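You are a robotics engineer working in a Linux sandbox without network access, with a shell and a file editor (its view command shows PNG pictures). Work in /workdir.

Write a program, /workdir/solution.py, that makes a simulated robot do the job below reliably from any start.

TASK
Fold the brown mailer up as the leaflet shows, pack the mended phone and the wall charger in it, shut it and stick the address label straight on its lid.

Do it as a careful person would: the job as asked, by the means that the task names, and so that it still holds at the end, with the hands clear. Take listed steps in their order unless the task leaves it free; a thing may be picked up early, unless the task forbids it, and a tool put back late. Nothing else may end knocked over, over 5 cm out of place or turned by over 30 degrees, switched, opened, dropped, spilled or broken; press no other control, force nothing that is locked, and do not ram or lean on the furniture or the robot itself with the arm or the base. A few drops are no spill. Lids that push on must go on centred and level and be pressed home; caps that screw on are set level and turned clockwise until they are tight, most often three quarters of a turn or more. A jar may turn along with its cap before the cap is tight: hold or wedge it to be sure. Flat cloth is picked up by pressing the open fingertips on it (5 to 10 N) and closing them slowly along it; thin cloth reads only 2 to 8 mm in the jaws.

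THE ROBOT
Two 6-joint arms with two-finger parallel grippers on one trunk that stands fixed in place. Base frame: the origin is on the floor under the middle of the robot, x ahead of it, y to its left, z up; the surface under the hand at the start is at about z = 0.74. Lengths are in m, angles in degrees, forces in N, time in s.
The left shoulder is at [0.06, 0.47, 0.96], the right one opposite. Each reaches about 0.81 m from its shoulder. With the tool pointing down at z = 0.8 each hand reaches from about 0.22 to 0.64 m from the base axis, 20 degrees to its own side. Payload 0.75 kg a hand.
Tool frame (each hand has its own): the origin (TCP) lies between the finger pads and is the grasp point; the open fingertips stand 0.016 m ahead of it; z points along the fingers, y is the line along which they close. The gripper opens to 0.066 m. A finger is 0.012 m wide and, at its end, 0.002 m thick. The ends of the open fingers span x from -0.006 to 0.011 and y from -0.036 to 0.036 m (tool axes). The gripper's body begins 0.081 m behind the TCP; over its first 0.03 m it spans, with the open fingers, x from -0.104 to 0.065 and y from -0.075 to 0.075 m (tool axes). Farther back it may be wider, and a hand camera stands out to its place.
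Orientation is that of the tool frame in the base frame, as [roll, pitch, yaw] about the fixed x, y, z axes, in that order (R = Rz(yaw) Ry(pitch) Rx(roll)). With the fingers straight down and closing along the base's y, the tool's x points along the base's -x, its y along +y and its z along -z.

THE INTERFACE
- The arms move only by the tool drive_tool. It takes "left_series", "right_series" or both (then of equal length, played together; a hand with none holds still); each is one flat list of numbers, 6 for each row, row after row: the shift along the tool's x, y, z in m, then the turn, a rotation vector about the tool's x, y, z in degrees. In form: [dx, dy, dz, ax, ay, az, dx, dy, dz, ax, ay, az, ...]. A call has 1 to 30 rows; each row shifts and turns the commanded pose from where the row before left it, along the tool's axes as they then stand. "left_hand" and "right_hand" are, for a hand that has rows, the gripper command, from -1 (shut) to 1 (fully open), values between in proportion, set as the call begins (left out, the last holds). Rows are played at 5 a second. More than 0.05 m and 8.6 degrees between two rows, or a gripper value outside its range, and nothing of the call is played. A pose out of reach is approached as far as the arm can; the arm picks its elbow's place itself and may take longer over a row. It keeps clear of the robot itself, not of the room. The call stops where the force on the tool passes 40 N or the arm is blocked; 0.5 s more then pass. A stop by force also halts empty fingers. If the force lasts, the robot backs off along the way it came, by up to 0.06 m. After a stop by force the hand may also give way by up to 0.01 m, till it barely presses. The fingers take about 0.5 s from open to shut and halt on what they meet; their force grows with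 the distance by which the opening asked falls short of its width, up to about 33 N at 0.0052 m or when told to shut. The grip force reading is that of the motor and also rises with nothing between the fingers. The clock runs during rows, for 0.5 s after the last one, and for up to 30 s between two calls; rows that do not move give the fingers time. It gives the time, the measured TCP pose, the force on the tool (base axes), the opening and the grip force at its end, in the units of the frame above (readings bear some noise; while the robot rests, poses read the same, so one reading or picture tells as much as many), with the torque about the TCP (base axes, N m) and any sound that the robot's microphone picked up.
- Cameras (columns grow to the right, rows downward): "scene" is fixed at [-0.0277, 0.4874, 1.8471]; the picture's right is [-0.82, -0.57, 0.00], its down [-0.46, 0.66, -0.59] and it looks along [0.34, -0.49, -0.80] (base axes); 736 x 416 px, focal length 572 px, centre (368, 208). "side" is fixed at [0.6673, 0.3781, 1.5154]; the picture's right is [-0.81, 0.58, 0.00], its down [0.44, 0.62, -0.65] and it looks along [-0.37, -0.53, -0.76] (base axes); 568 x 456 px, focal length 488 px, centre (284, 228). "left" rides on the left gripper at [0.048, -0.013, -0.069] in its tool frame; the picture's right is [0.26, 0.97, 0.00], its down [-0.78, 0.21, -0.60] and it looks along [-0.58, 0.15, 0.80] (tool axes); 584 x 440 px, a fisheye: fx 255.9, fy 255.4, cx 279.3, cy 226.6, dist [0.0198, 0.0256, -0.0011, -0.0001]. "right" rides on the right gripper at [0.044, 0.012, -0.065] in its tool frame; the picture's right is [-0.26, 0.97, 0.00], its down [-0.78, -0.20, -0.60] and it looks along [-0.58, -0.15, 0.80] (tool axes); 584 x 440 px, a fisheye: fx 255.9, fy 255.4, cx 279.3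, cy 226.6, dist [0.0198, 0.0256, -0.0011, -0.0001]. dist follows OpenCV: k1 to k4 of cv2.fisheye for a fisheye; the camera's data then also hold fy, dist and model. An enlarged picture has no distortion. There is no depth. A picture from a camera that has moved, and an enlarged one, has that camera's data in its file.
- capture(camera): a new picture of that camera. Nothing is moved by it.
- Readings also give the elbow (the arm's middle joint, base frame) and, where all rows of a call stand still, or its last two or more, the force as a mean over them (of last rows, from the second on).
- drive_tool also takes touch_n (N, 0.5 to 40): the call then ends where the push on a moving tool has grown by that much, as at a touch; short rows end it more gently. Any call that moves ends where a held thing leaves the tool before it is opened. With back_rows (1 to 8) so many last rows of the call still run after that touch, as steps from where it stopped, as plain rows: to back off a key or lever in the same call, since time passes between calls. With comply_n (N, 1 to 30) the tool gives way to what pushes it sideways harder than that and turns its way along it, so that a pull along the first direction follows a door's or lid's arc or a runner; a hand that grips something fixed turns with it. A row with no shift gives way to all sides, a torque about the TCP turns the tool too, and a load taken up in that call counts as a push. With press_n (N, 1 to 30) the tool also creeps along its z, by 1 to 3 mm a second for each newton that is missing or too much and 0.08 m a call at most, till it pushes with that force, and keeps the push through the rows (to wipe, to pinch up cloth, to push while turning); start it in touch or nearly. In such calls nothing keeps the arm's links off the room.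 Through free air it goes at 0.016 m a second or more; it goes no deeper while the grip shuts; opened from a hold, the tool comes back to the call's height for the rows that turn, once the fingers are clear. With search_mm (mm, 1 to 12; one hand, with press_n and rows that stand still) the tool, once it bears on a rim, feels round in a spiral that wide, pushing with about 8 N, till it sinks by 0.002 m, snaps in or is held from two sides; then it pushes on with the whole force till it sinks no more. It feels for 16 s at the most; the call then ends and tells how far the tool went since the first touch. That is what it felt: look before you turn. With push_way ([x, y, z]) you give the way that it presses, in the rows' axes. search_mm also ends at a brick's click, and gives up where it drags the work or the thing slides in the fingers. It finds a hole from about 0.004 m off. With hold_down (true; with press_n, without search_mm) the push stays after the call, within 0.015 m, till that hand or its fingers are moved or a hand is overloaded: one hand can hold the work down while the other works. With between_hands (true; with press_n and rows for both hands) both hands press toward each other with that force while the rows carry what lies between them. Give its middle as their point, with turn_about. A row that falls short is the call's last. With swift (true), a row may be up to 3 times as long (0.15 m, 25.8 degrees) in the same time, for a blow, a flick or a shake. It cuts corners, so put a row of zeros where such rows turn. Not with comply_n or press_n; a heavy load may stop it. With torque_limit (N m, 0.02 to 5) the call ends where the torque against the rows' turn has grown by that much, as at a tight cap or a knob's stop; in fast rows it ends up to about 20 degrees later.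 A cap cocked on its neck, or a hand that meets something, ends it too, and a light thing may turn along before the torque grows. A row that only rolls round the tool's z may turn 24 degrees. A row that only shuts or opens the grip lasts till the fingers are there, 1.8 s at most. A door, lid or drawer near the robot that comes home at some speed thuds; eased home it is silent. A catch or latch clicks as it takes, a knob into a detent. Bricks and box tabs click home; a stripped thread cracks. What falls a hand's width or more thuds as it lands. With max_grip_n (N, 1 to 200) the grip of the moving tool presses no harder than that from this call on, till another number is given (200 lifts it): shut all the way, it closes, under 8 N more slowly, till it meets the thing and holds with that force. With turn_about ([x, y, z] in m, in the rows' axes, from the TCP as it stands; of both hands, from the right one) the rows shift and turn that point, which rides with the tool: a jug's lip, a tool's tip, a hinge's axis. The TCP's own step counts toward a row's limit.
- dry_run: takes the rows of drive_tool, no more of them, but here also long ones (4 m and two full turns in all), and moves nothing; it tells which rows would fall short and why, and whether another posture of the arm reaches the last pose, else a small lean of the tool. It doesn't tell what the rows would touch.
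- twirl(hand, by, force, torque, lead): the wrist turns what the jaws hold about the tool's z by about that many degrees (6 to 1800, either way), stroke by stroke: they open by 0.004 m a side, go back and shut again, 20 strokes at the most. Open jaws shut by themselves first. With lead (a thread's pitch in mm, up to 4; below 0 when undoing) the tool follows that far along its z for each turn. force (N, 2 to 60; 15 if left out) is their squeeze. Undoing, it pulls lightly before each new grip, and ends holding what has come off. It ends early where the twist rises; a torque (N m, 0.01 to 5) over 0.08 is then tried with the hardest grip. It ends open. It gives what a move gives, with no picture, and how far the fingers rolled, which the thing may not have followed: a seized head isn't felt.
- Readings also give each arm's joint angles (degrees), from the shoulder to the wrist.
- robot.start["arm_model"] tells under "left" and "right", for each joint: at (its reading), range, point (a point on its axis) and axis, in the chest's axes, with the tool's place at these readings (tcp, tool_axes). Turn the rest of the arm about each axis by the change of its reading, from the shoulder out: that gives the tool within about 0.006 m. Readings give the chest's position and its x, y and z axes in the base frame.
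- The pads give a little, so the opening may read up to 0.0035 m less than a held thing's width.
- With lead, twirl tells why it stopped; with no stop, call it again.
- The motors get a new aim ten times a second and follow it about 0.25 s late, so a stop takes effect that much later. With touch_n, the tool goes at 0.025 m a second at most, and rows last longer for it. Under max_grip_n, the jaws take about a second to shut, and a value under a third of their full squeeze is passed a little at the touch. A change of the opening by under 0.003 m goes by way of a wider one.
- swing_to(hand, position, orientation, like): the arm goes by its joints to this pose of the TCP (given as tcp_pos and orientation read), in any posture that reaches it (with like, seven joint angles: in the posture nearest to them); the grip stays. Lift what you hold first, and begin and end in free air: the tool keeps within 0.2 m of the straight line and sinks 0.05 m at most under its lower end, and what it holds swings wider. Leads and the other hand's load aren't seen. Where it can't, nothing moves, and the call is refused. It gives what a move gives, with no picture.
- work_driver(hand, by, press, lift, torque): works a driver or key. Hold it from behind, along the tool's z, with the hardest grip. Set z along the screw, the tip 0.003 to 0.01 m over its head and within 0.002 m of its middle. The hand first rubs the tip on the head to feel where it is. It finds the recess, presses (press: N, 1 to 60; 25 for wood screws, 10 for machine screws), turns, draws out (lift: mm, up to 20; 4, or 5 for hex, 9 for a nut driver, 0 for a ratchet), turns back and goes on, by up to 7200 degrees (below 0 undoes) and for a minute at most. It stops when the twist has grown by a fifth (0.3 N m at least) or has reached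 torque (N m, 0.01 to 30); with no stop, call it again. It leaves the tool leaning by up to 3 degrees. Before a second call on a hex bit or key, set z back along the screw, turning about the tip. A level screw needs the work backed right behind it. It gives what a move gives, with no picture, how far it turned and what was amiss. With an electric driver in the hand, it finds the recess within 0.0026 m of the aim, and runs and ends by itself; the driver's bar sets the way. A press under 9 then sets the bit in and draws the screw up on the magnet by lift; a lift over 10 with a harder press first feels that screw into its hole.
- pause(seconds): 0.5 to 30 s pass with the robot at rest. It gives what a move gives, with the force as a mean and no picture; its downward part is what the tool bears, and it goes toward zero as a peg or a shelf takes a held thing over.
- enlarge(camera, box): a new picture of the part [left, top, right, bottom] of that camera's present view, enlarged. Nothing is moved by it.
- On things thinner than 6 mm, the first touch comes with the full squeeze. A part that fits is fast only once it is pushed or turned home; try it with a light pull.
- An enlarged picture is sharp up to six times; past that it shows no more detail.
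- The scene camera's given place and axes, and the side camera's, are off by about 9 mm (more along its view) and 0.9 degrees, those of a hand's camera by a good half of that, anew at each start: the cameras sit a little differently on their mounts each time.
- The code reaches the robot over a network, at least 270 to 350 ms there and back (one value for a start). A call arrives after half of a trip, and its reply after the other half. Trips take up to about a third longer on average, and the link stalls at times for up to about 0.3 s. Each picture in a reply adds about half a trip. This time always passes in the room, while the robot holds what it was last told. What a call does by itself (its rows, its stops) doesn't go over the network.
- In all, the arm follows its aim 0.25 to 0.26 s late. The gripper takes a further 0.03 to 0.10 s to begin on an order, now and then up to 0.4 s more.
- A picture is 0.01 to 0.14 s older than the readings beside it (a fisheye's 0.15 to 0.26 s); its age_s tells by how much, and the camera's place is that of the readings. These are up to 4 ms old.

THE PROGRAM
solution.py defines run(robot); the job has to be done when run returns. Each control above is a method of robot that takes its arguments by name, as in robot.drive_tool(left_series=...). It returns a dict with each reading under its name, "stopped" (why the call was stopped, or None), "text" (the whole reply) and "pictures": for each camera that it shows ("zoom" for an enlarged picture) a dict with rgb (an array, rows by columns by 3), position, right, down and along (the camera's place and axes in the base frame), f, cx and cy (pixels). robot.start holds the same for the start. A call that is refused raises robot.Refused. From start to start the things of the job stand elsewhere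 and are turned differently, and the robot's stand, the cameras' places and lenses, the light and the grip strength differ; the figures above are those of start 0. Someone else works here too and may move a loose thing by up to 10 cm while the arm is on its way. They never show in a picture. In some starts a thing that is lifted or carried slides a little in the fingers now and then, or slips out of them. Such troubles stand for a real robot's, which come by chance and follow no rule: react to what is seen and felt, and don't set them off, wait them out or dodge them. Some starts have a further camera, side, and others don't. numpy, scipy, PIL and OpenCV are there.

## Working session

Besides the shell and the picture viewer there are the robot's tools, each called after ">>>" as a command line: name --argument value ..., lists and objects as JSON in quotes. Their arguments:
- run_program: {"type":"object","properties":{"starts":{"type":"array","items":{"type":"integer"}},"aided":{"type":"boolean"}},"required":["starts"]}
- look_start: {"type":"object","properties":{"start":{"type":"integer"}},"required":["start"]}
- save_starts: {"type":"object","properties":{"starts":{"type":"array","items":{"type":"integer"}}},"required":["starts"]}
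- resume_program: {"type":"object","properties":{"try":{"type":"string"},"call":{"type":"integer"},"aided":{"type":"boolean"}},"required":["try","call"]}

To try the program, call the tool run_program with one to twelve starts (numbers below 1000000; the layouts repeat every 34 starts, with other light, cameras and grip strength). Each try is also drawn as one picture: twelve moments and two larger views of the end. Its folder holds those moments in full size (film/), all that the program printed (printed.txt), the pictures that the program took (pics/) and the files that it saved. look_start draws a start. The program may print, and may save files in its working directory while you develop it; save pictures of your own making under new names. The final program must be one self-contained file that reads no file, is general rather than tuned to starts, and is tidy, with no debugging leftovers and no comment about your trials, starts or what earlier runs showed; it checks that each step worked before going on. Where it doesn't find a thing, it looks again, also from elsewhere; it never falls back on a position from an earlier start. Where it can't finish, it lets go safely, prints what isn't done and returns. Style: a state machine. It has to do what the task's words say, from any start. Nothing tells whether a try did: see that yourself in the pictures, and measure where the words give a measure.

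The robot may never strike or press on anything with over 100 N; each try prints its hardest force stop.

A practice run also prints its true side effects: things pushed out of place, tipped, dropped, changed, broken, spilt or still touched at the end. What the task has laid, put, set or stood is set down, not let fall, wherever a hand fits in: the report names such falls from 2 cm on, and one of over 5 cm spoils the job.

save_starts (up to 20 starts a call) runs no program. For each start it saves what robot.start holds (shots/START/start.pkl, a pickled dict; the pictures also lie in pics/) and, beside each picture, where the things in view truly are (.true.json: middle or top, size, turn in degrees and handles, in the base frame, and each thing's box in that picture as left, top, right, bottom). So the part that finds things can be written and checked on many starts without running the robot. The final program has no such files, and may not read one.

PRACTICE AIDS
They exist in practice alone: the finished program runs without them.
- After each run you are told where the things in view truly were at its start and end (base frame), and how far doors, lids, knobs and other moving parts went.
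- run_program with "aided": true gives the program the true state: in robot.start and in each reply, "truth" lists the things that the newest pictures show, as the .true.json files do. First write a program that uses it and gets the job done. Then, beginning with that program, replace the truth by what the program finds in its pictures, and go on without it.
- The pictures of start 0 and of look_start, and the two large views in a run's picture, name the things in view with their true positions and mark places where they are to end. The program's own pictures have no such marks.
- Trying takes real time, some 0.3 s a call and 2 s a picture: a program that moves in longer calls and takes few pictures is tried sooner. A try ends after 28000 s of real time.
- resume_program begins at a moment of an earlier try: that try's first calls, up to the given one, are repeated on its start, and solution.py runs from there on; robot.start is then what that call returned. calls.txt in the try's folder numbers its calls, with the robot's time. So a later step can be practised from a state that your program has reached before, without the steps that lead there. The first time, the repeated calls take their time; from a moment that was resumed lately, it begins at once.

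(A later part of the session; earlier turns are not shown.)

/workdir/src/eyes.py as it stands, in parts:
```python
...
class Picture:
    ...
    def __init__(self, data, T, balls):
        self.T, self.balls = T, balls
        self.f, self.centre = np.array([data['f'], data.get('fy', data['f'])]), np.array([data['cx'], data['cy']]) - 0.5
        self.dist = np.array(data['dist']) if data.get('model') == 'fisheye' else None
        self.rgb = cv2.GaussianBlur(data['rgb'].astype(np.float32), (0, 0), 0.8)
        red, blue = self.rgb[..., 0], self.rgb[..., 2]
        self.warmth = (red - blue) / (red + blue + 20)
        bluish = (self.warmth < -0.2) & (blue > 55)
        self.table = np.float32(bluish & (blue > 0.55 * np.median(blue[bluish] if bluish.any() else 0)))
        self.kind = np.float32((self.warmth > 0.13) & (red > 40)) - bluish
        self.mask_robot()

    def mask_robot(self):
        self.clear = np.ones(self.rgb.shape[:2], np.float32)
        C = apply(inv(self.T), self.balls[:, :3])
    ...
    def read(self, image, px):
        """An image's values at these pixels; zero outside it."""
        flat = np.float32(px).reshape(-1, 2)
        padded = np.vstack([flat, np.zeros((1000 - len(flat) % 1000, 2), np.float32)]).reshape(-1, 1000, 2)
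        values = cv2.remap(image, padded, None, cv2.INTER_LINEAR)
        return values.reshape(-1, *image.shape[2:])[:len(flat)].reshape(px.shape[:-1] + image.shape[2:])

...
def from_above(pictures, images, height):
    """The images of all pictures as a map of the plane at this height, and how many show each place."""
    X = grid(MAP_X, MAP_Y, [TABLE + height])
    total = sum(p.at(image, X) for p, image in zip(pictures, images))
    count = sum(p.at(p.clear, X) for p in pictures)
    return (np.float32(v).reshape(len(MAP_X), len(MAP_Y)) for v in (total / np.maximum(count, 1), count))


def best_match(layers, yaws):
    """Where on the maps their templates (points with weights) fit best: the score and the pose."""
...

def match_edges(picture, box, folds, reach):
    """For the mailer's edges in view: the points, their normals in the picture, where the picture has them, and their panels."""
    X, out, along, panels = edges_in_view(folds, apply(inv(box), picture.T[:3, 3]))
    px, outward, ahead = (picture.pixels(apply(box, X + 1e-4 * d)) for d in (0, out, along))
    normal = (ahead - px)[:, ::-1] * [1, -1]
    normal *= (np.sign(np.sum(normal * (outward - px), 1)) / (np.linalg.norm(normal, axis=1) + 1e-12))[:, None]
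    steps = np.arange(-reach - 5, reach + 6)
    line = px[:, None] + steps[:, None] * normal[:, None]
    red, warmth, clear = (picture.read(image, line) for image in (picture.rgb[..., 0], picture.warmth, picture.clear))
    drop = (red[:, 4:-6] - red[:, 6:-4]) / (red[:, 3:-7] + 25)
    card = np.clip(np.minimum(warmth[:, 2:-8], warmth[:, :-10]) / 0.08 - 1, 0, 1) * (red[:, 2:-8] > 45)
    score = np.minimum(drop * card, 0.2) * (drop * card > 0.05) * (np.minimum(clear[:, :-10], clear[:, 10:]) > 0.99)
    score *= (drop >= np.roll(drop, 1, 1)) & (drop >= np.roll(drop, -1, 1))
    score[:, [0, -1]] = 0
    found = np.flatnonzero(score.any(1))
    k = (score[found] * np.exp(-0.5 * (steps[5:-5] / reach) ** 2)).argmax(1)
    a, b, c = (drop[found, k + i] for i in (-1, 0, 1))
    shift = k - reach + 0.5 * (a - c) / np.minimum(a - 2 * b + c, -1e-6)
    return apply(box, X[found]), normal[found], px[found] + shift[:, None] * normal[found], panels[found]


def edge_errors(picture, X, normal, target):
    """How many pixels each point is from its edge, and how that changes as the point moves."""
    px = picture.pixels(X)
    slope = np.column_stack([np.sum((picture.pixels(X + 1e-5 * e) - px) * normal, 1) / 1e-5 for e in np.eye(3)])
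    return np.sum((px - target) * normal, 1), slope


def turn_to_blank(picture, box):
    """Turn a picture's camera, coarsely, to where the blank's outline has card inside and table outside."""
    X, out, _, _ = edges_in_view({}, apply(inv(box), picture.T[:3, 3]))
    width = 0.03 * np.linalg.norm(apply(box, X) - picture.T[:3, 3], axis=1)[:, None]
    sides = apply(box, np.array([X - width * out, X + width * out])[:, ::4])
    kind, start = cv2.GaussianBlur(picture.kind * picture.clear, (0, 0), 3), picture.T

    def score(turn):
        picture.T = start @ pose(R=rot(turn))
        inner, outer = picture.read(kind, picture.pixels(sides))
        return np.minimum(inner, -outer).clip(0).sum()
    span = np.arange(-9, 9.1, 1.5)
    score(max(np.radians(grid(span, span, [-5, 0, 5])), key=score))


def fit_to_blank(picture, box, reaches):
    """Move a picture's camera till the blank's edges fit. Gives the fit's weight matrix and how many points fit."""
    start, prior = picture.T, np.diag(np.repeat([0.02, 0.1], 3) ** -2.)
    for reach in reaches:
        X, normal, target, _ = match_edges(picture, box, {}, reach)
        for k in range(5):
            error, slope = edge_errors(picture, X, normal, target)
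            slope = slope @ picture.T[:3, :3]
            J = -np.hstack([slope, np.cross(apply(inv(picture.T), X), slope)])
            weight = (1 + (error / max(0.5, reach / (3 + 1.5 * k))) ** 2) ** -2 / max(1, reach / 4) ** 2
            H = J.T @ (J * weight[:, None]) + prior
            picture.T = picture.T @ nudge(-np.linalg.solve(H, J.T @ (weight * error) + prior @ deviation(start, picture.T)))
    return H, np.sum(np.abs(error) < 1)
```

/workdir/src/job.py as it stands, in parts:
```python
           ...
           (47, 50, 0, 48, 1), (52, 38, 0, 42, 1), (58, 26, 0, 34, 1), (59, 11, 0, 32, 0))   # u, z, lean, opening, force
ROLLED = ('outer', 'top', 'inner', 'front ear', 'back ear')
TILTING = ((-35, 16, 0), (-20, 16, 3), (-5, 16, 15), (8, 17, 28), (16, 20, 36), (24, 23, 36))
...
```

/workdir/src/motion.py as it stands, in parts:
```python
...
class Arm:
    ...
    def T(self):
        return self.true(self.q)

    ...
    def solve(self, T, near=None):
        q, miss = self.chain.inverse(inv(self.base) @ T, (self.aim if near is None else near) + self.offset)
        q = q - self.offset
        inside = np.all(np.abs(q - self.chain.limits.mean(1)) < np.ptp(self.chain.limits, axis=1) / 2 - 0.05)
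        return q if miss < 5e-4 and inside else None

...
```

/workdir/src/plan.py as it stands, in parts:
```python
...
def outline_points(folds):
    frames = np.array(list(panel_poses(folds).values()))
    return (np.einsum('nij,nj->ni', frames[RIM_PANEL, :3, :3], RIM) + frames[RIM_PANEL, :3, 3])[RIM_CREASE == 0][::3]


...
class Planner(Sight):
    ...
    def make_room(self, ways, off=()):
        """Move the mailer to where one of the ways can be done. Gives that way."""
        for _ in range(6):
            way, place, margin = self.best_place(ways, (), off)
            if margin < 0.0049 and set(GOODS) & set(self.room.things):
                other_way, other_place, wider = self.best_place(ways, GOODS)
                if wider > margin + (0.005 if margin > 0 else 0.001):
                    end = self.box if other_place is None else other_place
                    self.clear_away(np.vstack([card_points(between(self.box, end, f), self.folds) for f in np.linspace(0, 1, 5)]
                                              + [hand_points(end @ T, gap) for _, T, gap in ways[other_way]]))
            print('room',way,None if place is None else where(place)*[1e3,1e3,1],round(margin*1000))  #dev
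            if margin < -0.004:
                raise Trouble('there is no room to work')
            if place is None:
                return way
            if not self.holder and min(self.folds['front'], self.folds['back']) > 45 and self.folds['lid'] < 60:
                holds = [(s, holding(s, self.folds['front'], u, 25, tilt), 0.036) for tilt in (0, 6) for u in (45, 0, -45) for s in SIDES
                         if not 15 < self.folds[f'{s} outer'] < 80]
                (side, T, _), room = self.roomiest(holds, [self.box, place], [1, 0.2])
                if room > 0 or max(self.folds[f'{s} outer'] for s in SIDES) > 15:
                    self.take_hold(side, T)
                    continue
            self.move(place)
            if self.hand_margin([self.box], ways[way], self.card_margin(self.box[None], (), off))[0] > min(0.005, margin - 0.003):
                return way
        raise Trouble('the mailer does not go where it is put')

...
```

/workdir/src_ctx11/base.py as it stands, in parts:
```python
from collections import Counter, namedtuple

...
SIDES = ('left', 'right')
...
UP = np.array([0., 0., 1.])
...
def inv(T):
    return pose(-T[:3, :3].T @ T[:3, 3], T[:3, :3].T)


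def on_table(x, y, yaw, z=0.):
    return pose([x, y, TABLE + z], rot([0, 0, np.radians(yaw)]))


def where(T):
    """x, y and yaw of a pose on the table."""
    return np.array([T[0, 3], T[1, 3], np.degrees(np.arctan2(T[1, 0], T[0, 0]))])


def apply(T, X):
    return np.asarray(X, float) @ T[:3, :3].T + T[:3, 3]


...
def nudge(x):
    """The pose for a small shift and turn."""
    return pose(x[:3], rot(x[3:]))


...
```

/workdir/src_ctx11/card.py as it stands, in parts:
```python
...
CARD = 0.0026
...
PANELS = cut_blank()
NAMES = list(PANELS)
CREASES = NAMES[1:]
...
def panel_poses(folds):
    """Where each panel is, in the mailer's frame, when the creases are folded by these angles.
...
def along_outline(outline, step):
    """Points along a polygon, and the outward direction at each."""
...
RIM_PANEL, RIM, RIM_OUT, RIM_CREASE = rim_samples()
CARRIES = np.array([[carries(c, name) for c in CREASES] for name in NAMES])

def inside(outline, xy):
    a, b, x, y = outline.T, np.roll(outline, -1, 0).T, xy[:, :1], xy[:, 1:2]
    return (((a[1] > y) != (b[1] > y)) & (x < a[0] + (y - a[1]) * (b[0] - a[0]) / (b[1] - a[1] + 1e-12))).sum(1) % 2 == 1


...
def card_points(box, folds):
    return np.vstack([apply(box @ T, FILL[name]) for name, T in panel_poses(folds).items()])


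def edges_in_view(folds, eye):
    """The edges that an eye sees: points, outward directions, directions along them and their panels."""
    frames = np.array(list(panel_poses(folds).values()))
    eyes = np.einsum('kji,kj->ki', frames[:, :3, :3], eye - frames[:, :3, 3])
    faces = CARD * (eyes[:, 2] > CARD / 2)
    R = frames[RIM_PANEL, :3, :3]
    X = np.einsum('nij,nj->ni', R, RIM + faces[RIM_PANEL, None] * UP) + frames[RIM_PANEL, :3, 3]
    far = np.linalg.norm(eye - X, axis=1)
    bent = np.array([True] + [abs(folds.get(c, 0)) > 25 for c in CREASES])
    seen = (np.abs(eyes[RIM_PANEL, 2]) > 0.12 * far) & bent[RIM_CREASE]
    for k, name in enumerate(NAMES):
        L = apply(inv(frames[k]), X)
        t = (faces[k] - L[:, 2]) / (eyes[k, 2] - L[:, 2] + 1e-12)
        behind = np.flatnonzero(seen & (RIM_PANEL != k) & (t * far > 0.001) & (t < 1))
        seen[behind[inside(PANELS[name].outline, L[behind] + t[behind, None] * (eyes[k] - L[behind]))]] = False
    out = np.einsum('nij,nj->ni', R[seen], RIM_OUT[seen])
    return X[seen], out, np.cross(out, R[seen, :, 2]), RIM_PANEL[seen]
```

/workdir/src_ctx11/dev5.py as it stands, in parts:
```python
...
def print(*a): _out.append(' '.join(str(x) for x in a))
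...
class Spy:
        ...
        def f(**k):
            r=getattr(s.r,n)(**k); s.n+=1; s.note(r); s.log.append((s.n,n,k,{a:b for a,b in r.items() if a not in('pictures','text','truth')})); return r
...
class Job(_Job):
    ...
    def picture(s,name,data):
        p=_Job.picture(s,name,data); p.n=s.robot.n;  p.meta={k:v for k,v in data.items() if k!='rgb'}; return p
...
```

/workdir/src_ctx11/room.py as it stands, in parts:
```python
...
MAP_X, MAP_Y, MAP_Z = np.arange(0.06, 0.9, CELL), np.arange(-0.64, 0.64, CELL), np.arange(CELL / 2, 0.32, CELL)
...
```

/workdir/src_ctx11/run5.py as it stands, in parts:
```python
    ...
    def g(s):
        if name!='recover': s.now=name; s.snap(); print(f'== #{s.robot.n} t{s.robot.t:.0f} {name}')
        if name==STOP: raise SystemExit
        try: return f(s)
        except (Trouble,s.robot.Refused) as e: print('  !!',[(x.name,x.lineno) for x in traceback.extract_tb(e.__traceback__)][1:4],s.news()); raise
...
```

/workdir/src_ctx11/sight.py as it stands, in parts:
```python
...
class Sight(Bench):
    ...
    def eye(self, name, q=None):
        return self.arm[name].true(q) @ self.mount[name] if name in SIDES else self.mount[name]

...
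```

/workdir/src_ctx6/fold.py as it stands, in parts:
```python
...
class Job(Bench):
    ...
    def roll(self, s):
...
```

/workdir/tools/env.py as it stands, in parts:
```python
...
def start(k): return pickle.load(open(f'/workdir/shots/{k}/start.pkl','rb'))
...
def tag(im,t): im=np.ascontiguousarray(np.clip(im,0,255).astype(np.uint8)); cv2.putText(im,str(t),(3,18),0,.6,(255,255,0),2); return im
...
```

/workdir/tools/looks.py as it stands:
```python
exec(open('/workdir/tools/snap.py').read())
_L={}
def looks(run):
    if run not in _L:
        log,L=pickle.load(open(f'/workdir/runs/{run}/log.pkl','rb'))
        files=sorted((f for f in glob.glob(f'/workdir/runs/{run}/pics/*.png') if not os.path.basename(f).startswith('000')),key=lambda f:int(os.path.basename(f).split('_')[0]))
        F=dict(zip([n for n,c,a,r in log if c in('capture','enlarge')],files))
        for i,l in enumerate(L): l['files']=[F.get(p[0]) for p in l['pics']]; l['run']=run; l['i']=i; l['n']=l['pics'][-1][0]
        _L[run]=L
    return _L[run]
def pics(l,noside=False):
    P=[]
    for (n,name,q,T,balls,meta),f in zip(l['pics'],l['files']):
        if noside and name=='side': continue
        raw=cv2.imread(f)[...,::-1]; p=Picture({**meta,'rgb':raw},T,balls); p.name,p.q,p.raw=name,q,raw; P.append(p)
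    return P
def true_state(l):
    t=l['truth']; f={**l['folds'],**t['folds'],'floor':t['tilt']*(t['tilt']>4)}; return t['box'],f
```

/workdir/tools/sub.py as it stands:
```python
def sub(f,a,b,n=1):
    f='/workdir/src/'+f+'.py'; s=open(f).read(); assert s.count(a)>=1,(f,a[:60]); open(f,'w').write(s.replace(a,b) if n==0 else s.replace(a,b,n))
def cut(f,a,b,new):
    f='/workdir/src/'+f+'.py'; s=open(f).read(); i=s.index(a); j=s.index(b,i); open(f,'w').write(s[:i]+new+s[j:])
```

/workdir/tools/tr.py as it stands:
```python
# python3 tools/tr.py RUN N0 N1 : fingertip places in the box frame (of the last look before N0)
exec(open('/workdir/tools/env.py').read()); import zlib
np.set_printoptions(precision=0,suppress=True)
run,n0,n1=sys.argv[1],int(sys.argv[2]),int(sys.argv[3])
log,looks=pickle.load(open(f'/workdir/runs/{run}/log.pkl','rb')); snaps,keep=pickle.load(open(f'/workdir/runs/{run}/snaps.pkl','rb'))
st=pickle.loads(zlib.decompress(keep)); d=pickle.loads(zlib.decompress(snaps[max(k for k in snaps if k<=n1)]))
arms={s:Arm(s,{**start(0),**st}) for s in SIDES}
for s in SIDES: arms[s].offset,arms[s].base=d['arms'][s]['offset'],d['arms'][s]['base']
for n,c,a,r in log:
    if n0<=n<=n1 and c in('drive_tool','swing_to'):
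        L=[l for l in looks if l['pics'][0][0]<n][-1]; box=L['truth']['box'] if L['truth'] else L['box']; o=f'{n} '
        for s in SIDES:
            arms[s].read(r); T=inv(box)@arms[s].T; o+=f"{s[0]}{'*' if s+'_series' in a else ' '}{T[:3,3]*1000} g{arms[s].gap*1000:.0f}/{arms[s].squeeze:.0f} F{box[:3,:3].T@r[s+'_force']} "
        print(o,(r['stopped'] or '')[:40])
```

View /workdir/view/a.png

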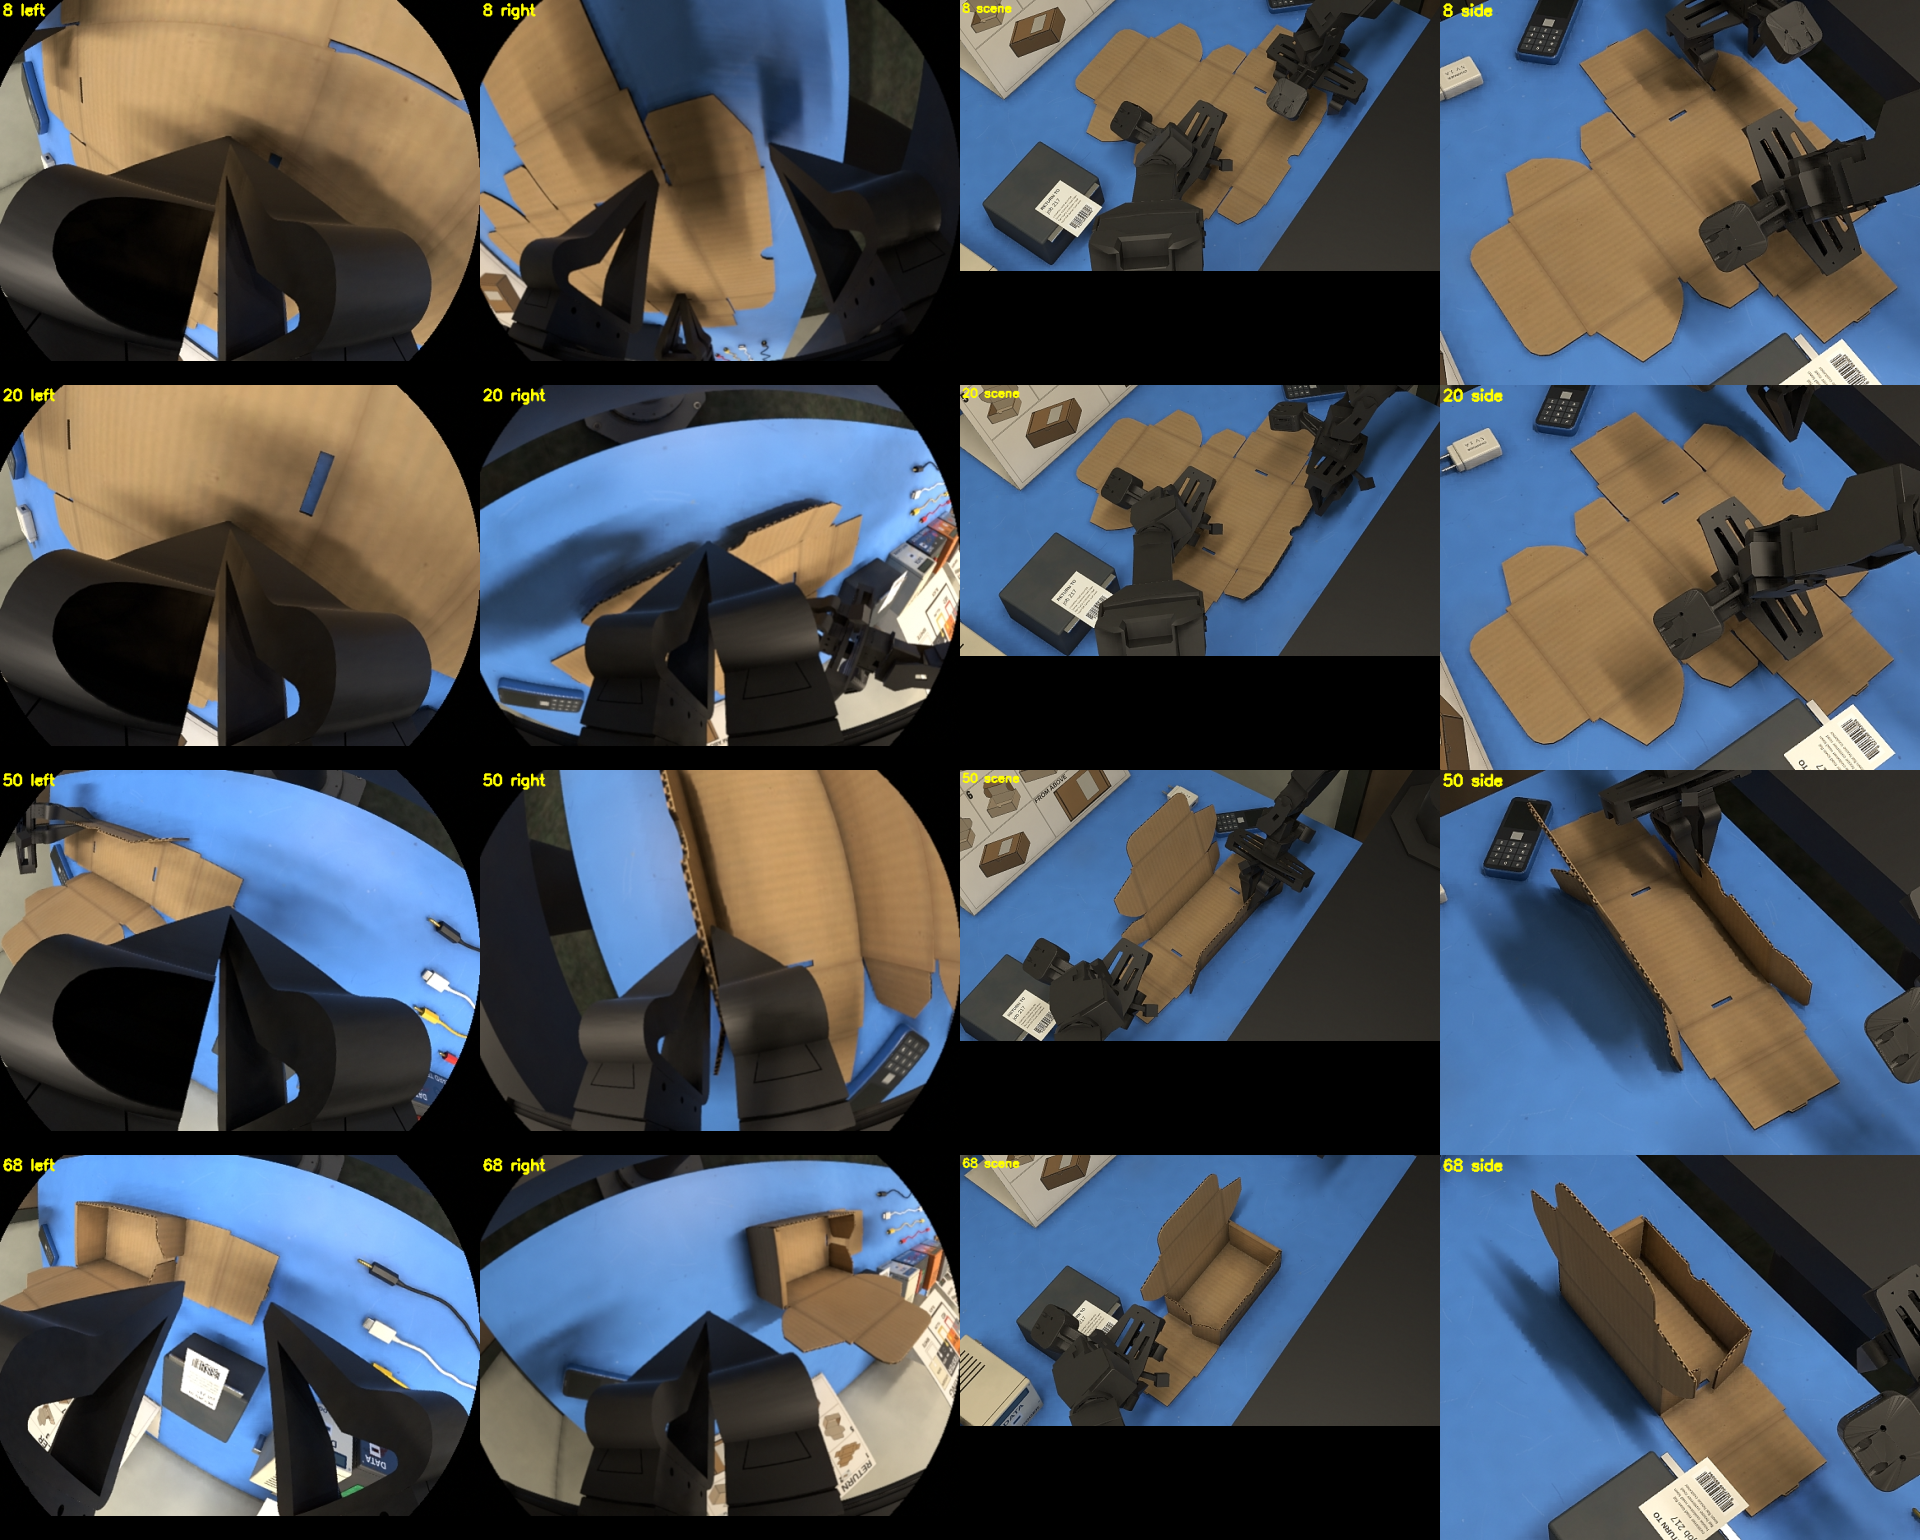

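```bash
cd /workdir
cat > /tmp/e.py <<'P'
exec(open('/workdir/tools/sub.py').read())
cut('card','def edges_in_view',"    out = np.einsum('nij,nj->ni', R[seen]",'''def edges_in_view(folds, eye):
    """The edges that an eye sees: points, outward directions, directions along them, panels, and the points of the outline."""
    frames = np.array(list(panel_poses(folds).values()))
    eyes = np.einsum('kji,kj->ki', frames[:, :3, :3], eye - frames[:, :3, 3])
    faces = CARD * (eyes[:, 2] > CARD / 2)
    R = frames[RIM_PANEL, :3, :3]
    X = np.einsum('nij,nj->ni', R, RIM + faces[RIM_PANEL, None] * UP) + frames[RIM_PANEL, :3, 3]
    far = np.linalg.norm(eye - X, axis=1)
    bent = np.array([True] + [abs(folds.get(c, 0)) > 25 for c in CREASES])
    seen = ((np.abs(eyes[RIM_PANEL, 2]) > 0.12 * far) | (RIM_CREASE == 0)) & bent[RIM_CREASE]
    L = X @ frames[:, :3, :3] - np.einsum('kj,kji->ki', frames[:, :3, 3], frames[:, :3, :3])[:, None]
    t = (faces[:, None] - L[..., 2]) / (eyes[:, 2:] - L[..., 2] + 1e-12)
    hits = L[..., :2] + t[..., None] * (eyes[:, None, :2] - L[..., :2])
    near = (t * far > 0.001) & (t < 1) & (np.abs(hits - BOUNDS[:, None, 0]) < BOUNDS[:, None, 1]).all(2)
    for k in np.flatnonzero(near.any(1)):
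        behind = np.flatnonzero(seen & near[k] & (RIM_PANEL != k))
        seen[behind[inside(PANELS[NAMES[k]].outline, hits[k, behind])]] = False
''')
sub('card',"""    return X[seen], out, np.cross(out, R[seen, :, 2]), RIM_PANEL[seen]
""","""    X, normal, panels = X[seen], R[seen, :, 2], RIM_PANEL[seen]
    thickness = (CARD - 2 * faces[panels]) * (np.sum(out * (eye - X), 1) > 0) * (RIM_CREASE[seen] == 0)
    return X, out, np.cross(out, normal), panels, X + thickness[:, None] * normal
""")
sub('card',"CARRIES = np","BOUNDS = np.array([((p.outline.max(0) + p.outline.min(0)) / 2, np.ptp(p.outline, axis=0) / 2) for p in PANELS.values()])\nCARRIES = np")
sub('eyes',"X, out, _, _ = edges_in_view({}","X, out, *_ = edges_in_view({}")
cut('eyes',"def match_edges","def edge_errors",'''Edges = namedtuple('Edges', 'X normal target panel strength')


def match_edges(picture, box, folds, reach):
    """The mailer's edges in view: points, their normals in the picture, where the picture has them, panels, and how plainly.

    An edge is where lit card ends, where the blue table begins, or where lit card begins beyond a shaded panel."""
    X, out, along, panels, outline = edges_in_view(folds, apply(inv(box), picture.T[:3, 3]))
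    px, outward, ahead, rim = picture.pixels(apply(box, np.array([X, X + 1e-4 * out, X + 1e-4 * along, outline])))
    normal = (ahead - px)[:, ::-1] * [1, -1]
    normal *= (np.sign(np.sum(normal * (outward - px), 1)) / (np.linalg.norm(normal, axis=1) + 1e-12))[:, None]
    shown = picture.read(picture.clear, px) > 0.99
    X, px, rim, normal, panels = X[shown], px[shown], rim[shown], normal[shown], panels[shown]
    steps = np.arange(-reach - 5, reach + 6)
    face, beyond = (np.moveaxis(picture.read(picture.layers, p[:, None] + steps[:, None] * normal[:, None]), 2, 0) for p in (px, rim))
    at = lambda values, k: values[:, 5 + k:2 * reach + 6 + k]
    red, _, warmth, clear = face
    drop = (at(red, -1) - at(red, 1)) / (np.maximum(at(red, -2), at(red, 2)) + 25)
    lit = lambda k: np.clip(np.minimum(at(warmth, 3 * k), at(warmth, 5 * k)) / 0.08 - 1, 0, 1) * (at(red, 3 * k) > 45)
    _, cool, warmth_beyond, _ = beyond
    rise = (at(cool, 1) - at(cool, -1)) / (np.abs(at(cool, 3)) + 60)
    slopes = np.array([drop, rise, -drop])
    score = np.minimum(slopes, 0.2) * (slopes > 0.05) * [
        lit(-1), 0.9 * (at(warmth_beyond, 3) < -0.22) * (at(warmth_beyond, -3) > -0.17), 0.7 * lit(1) * (at(warmth, -3) > -0.17)]
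    score *= (slopes >= np.roll(slopes, 1, 2)) & (slopes >= np.roll(slopes, -1, 2)) & (np.minimum(at(clear, -5), at(clear, 5)) > 0.99)
    score[..., [0, -1]] = 0
    n = np.arange(len(X))
    kind, k = np.divmod(np.hstack(score * np.exp(-0.5 * (steps[5:-5] / reach) ** 2)).argmax(1), 2 * reach + 1)
    a, b, c = (slopes[kind, n, (k + i).clip(0, 2 * reach)] for i in (-1, 0, 1))
    shift = k - reach + 0.5 * (a - c) / np.minimum(a - 2 * b + c, -1e-6)
    return Edges(apply(box, X), normal, px + shift.clip(-reach, reach)[:, None] * normal, panels, score[kind, n, k] / 0.2)


''')
sub('eyes',"""        X, normal, target, _ = match_edges(picture, box, {}, reach)
""","""        edges = match_edges(picture, box, {}, reach)
        X, normal, target = (values[edges.strength > 0] for values in edges[:3])
""")
sub('eyes',"""        self.mask_robot()

""","""        self.mask_robot()
        self.layers = np.dstack([red, blue - red, self.warmth, self.clear])

""")
P
python3 /tmp/e.py
cat > src/track.py <<'P'

# ---------------------------------------------------------------- following the mailer

RIMS = [np.flatnonzero((RIM_PANEL == k) & (np.arange(len(RIM)) >= 0))[:len(along_outline(p.outline, 0.005)[0])] for k, p in enumerate(PANELS.values())]
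RANGES = {'front': (0, 112), 'back': (0, 100), 'lid': (-70, 96), 'tuck': (-10, 120), 'outer': (0, 96), 'top': (0, 96),
          'inner': (0, 112), 'ear': (-45, 120), 'wing': (-10, 120)}


class Fit:
    """A guess at the mailer's place and folds and at the cameras' poses, held against pictures.

    x: the place (m, m, degrees) and the angles; doubt: how far x and the cameras may be from where they begin."""

    def __init__(self, pictures, x, doubt):
        self.pictures, self.start, self.doubt = pictures, np.r_[x, np.zeros(6 * len(pictures))], doubt
        self.x = self.start.copy()

    def but(self, **changes):
        other = copy.copy(self)
        other.x, other.start = self.x.copy(), self.start.copy()
        for name, value in changes.items():
            k = slice(3) if name == 'place' else 3 + NAMES.index(name)
            other.x[k] = other.start[k] = value
        return other

    @property
    def box(self):
        return on_table(*self.x[:3])

    @property
    def folds(self):
        return dict(zip(NAMES, self.x[3:].tolist()))

    def views(self):
        """Each picture with its camera where this guess has it, and its pixels per millimetre at the mailer."""
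        for p, d in zip(self.pictures, self.x[3 + len(NAMES):].reshape(-1, 6)):
            view = copy.copy(p)
            view.T = p.T @ nudge(d)
            yield view, p.f[0] / 1000 / max(0.13, np.linalg.norm(p.T[:3, 3] - self.box[:3, 3]))

    def refine(self, *reaches):
        """Move the guess till its edges lie on those of the pictures, sought within these millimetres."""
        for reach in reaches:
            box, folds, rows, errors, scales, weights = self.box, self.folds, [], [], [], []
            frames = box @ np.array(list(panel_poses(folds).values()))
            hinges = np.array([(apply(T, p.pivot), T[:3, :3] @ p.axis) for T, p in zip(frames, PANELS.values())])
            hinges[0] = apply(box, [0, 0.0515, 0]), -box[:3, 0]
            for i, (view, scale) in enumerate(self.views()):
                pixels = int(np.clip(reach * scale, 3, 20))
                edges = match_edges(view, box, folds, pixels)
                X, normal, target, panel, strength = (values[edges.strength > 0] for values in edges)
                error, slope = edge_errors(view, X, normal, target)
                turns = np.radians(np.cross(X, slope) @ hinges[:, 1].T - slope @ np.cross(hinges[:, 1], hinges[:, 0]).T)
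                J = np.zeros((len(X), len(self.x)))
                J[:, :2], J[:, 2] = slope[:, :2], np.radians(np.cross(X - box[:3, 3], slope)[:, 2])
                J[:, 3], J[:, 4:3 + len(NAMES)] = turns[:, 0], turns[:, 1:] * CARRIES[panel]
                slope = slope @ view.T[:3, :3]
                J[:, 3 + len(NAMES) + 6 * i:][:, :6] = -np.hstack([slope, np.cross(apply(inv(view.T), X), slope)])
                rows.append(J), errors.append(error), scales.append(np.full(len(X), pixels)), weights.append(strength)
            J, error, scale, weight, step = np.vstack(rows), *map(np.concatenate, (errors, scales, weights)), np.zeros(len(self.x))
            for k in range(5):
                w = weight * (1 + ((error + J @ step) / np.maximum(1, scale / (1.5 + k))) ** 2) ** -2 / np.maximum(2, scale / 1.5) ** 2
                self.H = J.T @ (J * w[:, None]) + np.diag(self.doubt ** -2.)
                step = -np.linalg.solve(self.H, J.T @ (w * error) + (self.x - self.start) / self.doubt ** 2)
            self.x = self.x + step
        return self

    def evidence(self, reach=1.5):
        """For each panel: edge points in view, those found, and its area on bare table; and the area of card covered in all."""
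        box, folds = self.box, self.folds
        frames = box @ np.array(list(panel_poses(folds).values()))
        rims = np.einsum('nij,nj->ni', frames[RIM_PANEL, :3, :3], RIM + CARD / 2 * UP) + frames[RIM_PANEL, :3, 3]
        shown, found, bare, covered = np.zeros((4, len(NAMES)))
        for view, scale in self.views():
            edges = match_edges(view, box, folds, int(np.clip(reach * scale + 1, 3, 20)))
            shown += np.bincount(edges.panel, None, len(NAMES))
            found += np.bincount(edges.panel, np.minimum(1.5 * edges.strength, 1), len(NAMES))
            drawn, px = np.zeros(view.small.shape, np.uint8), np.int32(view.pixels(rims).clip(-999, 2000) * 4)
            for k in np.argsort(-np.linalg.norm(np.array([rims[r].mean(0) for r in RIMS]) - view.T[:3, 3], axis=1)):
                cv2.fillPoly(drawn, [px[RIMS[k]]], int(k) + 1, shift=3)
            on = drawn > 0
            bare += np.bincount(drawn[on] - 1, view.small[on] < -0.5, len(NAMES)) * 4 / scale ** 2
            covered += np.bincount(drawn[on] - 1, view.small[on] > 0.5, len(NAMES)) * 4 / scale ** 2
        return shown, found, bare, covered

    def score(self, reach=1.5):
        shown, found, bare, covered = (values.sum() for values in self.evidence(reach))
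        return found - 0.4 * shown + (0.5 * covered - bare) / 40

    def scanned(self, crease):
        """The best guess over all angles of one crease."""
        low, high = RANGES[crease.split()[-1]]
        step = 6 if crease in ('back', 'lid') else 9
        guesses = [self.but(**{crease: a}) for a in np.arange(low, high, step)]
        if crease == 'back':
            guesses = [g.but(floor=0) for g in guesses] + [self.but(back=a, floor=a) for a in (16, 22, 28, 34, 40)]
        scores = np.array([g.score(3) for g in guesses])
        peaks = np.flatnonzero(scores == ndimage.maximum_filter1d(scores, 3))
        rivals = [guesses[k].refine(6, 3, 2) for k in peaks[np.argsort(-scores[peaks])[:2]]]
        k = 3 + NAMES.index(crease)
        return max([self] + rivals, key=lambda g: g.score() - 6 * min(1, abs(g.x[k] - self.x[k]) / 15))

    def searched(self):
        """The guess moved to where, within a wide range, the pictures leave room for this shape."""
        X = card_points(np.eye(4), self.folds)
        levels = np.round(X[:, 2] / 0.025)
        layers = []
        for level in np.unique(levels):
            chart, count = from_above(self.pictures, [np.minimum(p.kind, 0.3) for p in self.pictures], level * 0.025)
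            near = np.hypot(*np.meshgrid(MAP_X - self.x[0], MAP_Y - self.x[1], indexing='ij')) < 0.45
            layers.append((chart * count * near, X[levels == level], 1))
        yaw = where(best_match(layers, self.x[2] + np.arange(-60, 61, 6))[1])[2]
        return self.but(place=where(best_match(layers, yaw + np.arange(-4, 5, 2))[1]))


def doubts(folds, creases):
    """How far each angle may be from what it is thought to be: flat card and locked sides stay as they are."""
    locked = [f'{s} {part}' for s in SIDES if folds[f'{s} outer'] > 85 for part in ('outer', 'top', 'inner', 'front ear', 'back ear')]
    return [10 if name in creases else 1 if name in locked or abs(folds[name]) < 4 else 6 for name in NAMES]


def track(pictures, box, folds, creases, near):
    """The fit of the mailer to the pictures; the named creases may have any angle, and the picture of the near hand counts most."""
    cameras = [np.repeat([0.0006, 0.002], 3) * (1 if near is None else 0.5 if p.name == near else 2) for p in pictures]
    fit = Fit(pictures, np.r_[where(box), [folds[name] for name in NAMES]], np.r_[0.01, 0.01, 4, doubts(folds, creases), np.ravel(cameras)])
    fit = fit.but().refine(10, 7, 4, 3, 2)
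    for crease in creases:
        fit = fit.scanned(crease)
    return fit.refine(2)
P
sed -i 's/^from collections import Counter, namedtuple/import copy\nfrom collections import Counter, namedtuple/' src/base.py
python3 - <<'P'
exec(open('/workdir/tools/sub.py').read())
sub('eyes',"        self.layers = np.dstack([red, blue - red, self.warmth, self.clear])\n","        self.layers, self.small = np.dstack([red, blue - red, self.warmth, self.clear]), (self.kind * self.clear)[::2, ::2]\n")
P
cat >> tools/looks.py <<'P'
def abbr(k): return k.replace('left ','L').replace('right ','R').replace('front ear','fear').replace('back ear','bear')
def draw(fit,scale=1):
    ims=[]
    for v,s in fit.views():
        im=cv2.resize(v.raw,None,fx=scale,fy=scale,interpolation=cv2.INTER_CUBIC).astype(np.float32); im[...,1]+=25*(1-cv2.resize(v.clear,None,fx=scale,fy=scale)); im=np.clip(im,0,255).astype(np.uint8)
        e=match_edges(v,fit.box,fit.folds,int(np.clip(1.5*s+1,3,20)))
        for q,w in zip(v.pixels(e.X),e.strength): cv2.circle(im,tuple(((q.clip(-9,3000)+.5)*scale).astype(int)),1,(0,255,0) if w>.3 else (255,0,0),-1)
        ims.append(tag(im,v.name))
    return ims
def diff(l,box,folds,tol=4):
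    B,F=true_state(l); d=where(inv(B)@box)*[1e3,1e3,1]
    return d,{abbr(k):(round(folds[k]),round(F[k])) for k in l['truth']['fresh']+['floor'] if abs(folds[k]-F[k])>tol}
P
cat > /tmp/t.py <<'P'
exec(open('/workdir/tools/looks.py').read())
np.set_printoptions(precision=1)
L=looks('083_start0')
for i in (8,20,25,36,50,51,66,68,76,82,96):
    l=L[i]; t=time.time(); P=pics(l); t1=time.time(); f=track(P,l['box'],l['folds'],l['creases'],l['near']); t2=time.time(); e=f.evidence(); t3=time.time()
    print(i,l['creases'],*diff(l,l['box'],l['folds']),'->',*diff(l,f.box,f.folds),[int(x.sum()) for x in e],f'{t1-t:.2f} {t2-t1:.2f} {t3-t2:.3f}')
P
OMP_NUM_THREADS=1 python3 /tmp/t.py
```

```text
8 () [ 0.2 -0.  -0.1] {} -> [ 0.  -0.7 -0. ] {} [588, 500, 340, 141280] 0.19 0.14 0.024
20 () [-0.8 -0.3  0.4] {} -> [-0.4 -0.8  0.2] {} [629, 550, 513, 107796] 0.15 0.14 0.024
25 ('front',) [ 0.3 -0.6  0. ] {'front': (90, 68), 'floor': (0, 27)} -> [2.  2.2 0.1] {'front': (108, 68), 'floor': (1, 27)} [978, 237, 29430, 135257] 0.11 0.62 0.025
36 ('back',) [ 0.  0. -0.] {} -> [-0.9  0.7  0.1] {} [1211, 1107, 692, 197139] 0.11 0.94 0.027
50 () [ 0.6  0.  -0.5] {} -> [-0.5  0.2  0. ] {} [656, 583, 375, 103405] 0.10 0.15 0.025
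51 ('left back ear',) [-0.1 -0.2  0.4] {'Lbear': (82, 92)} -> [-1.4 -0.1  0. ] {'Lbear': (84, 92)} [529, 427, 333, 107440] 0.11 0.82 0.024
66 ('right outer',) [-2.8  1.7  1.2] {} -> [-0.6 -0.3  0.2] {} [649, 498, 178, 88803] 0.11 0.63 0.024
68 ('front',) [-2.9 -1.7 -0.1] {} -> [-0.9  0.2  0.1] {} [1273, 1058, 643, 131803] 0.09 0.56 0.022
76 ('left wing',) [ 0.3 -0.9  0.5] {} -> [ 0.3  0.2 -0.1] {} [786, 594, 200, 82721] 0.10 0.67 0.022
82 ('lid', 'tuck') [ 0.2 -0.5  0.4] {} -> [0.3 0.  0.1] {} [600, 400, 7, 39032] 0.07 1.24 0.018
96 ('lid',) [-1.6  0.4  1.6] {} -> [-0.1 -0.2  0.2] {} [1366, 1108, 179, 53633] 0.10 1.11 0.026
```

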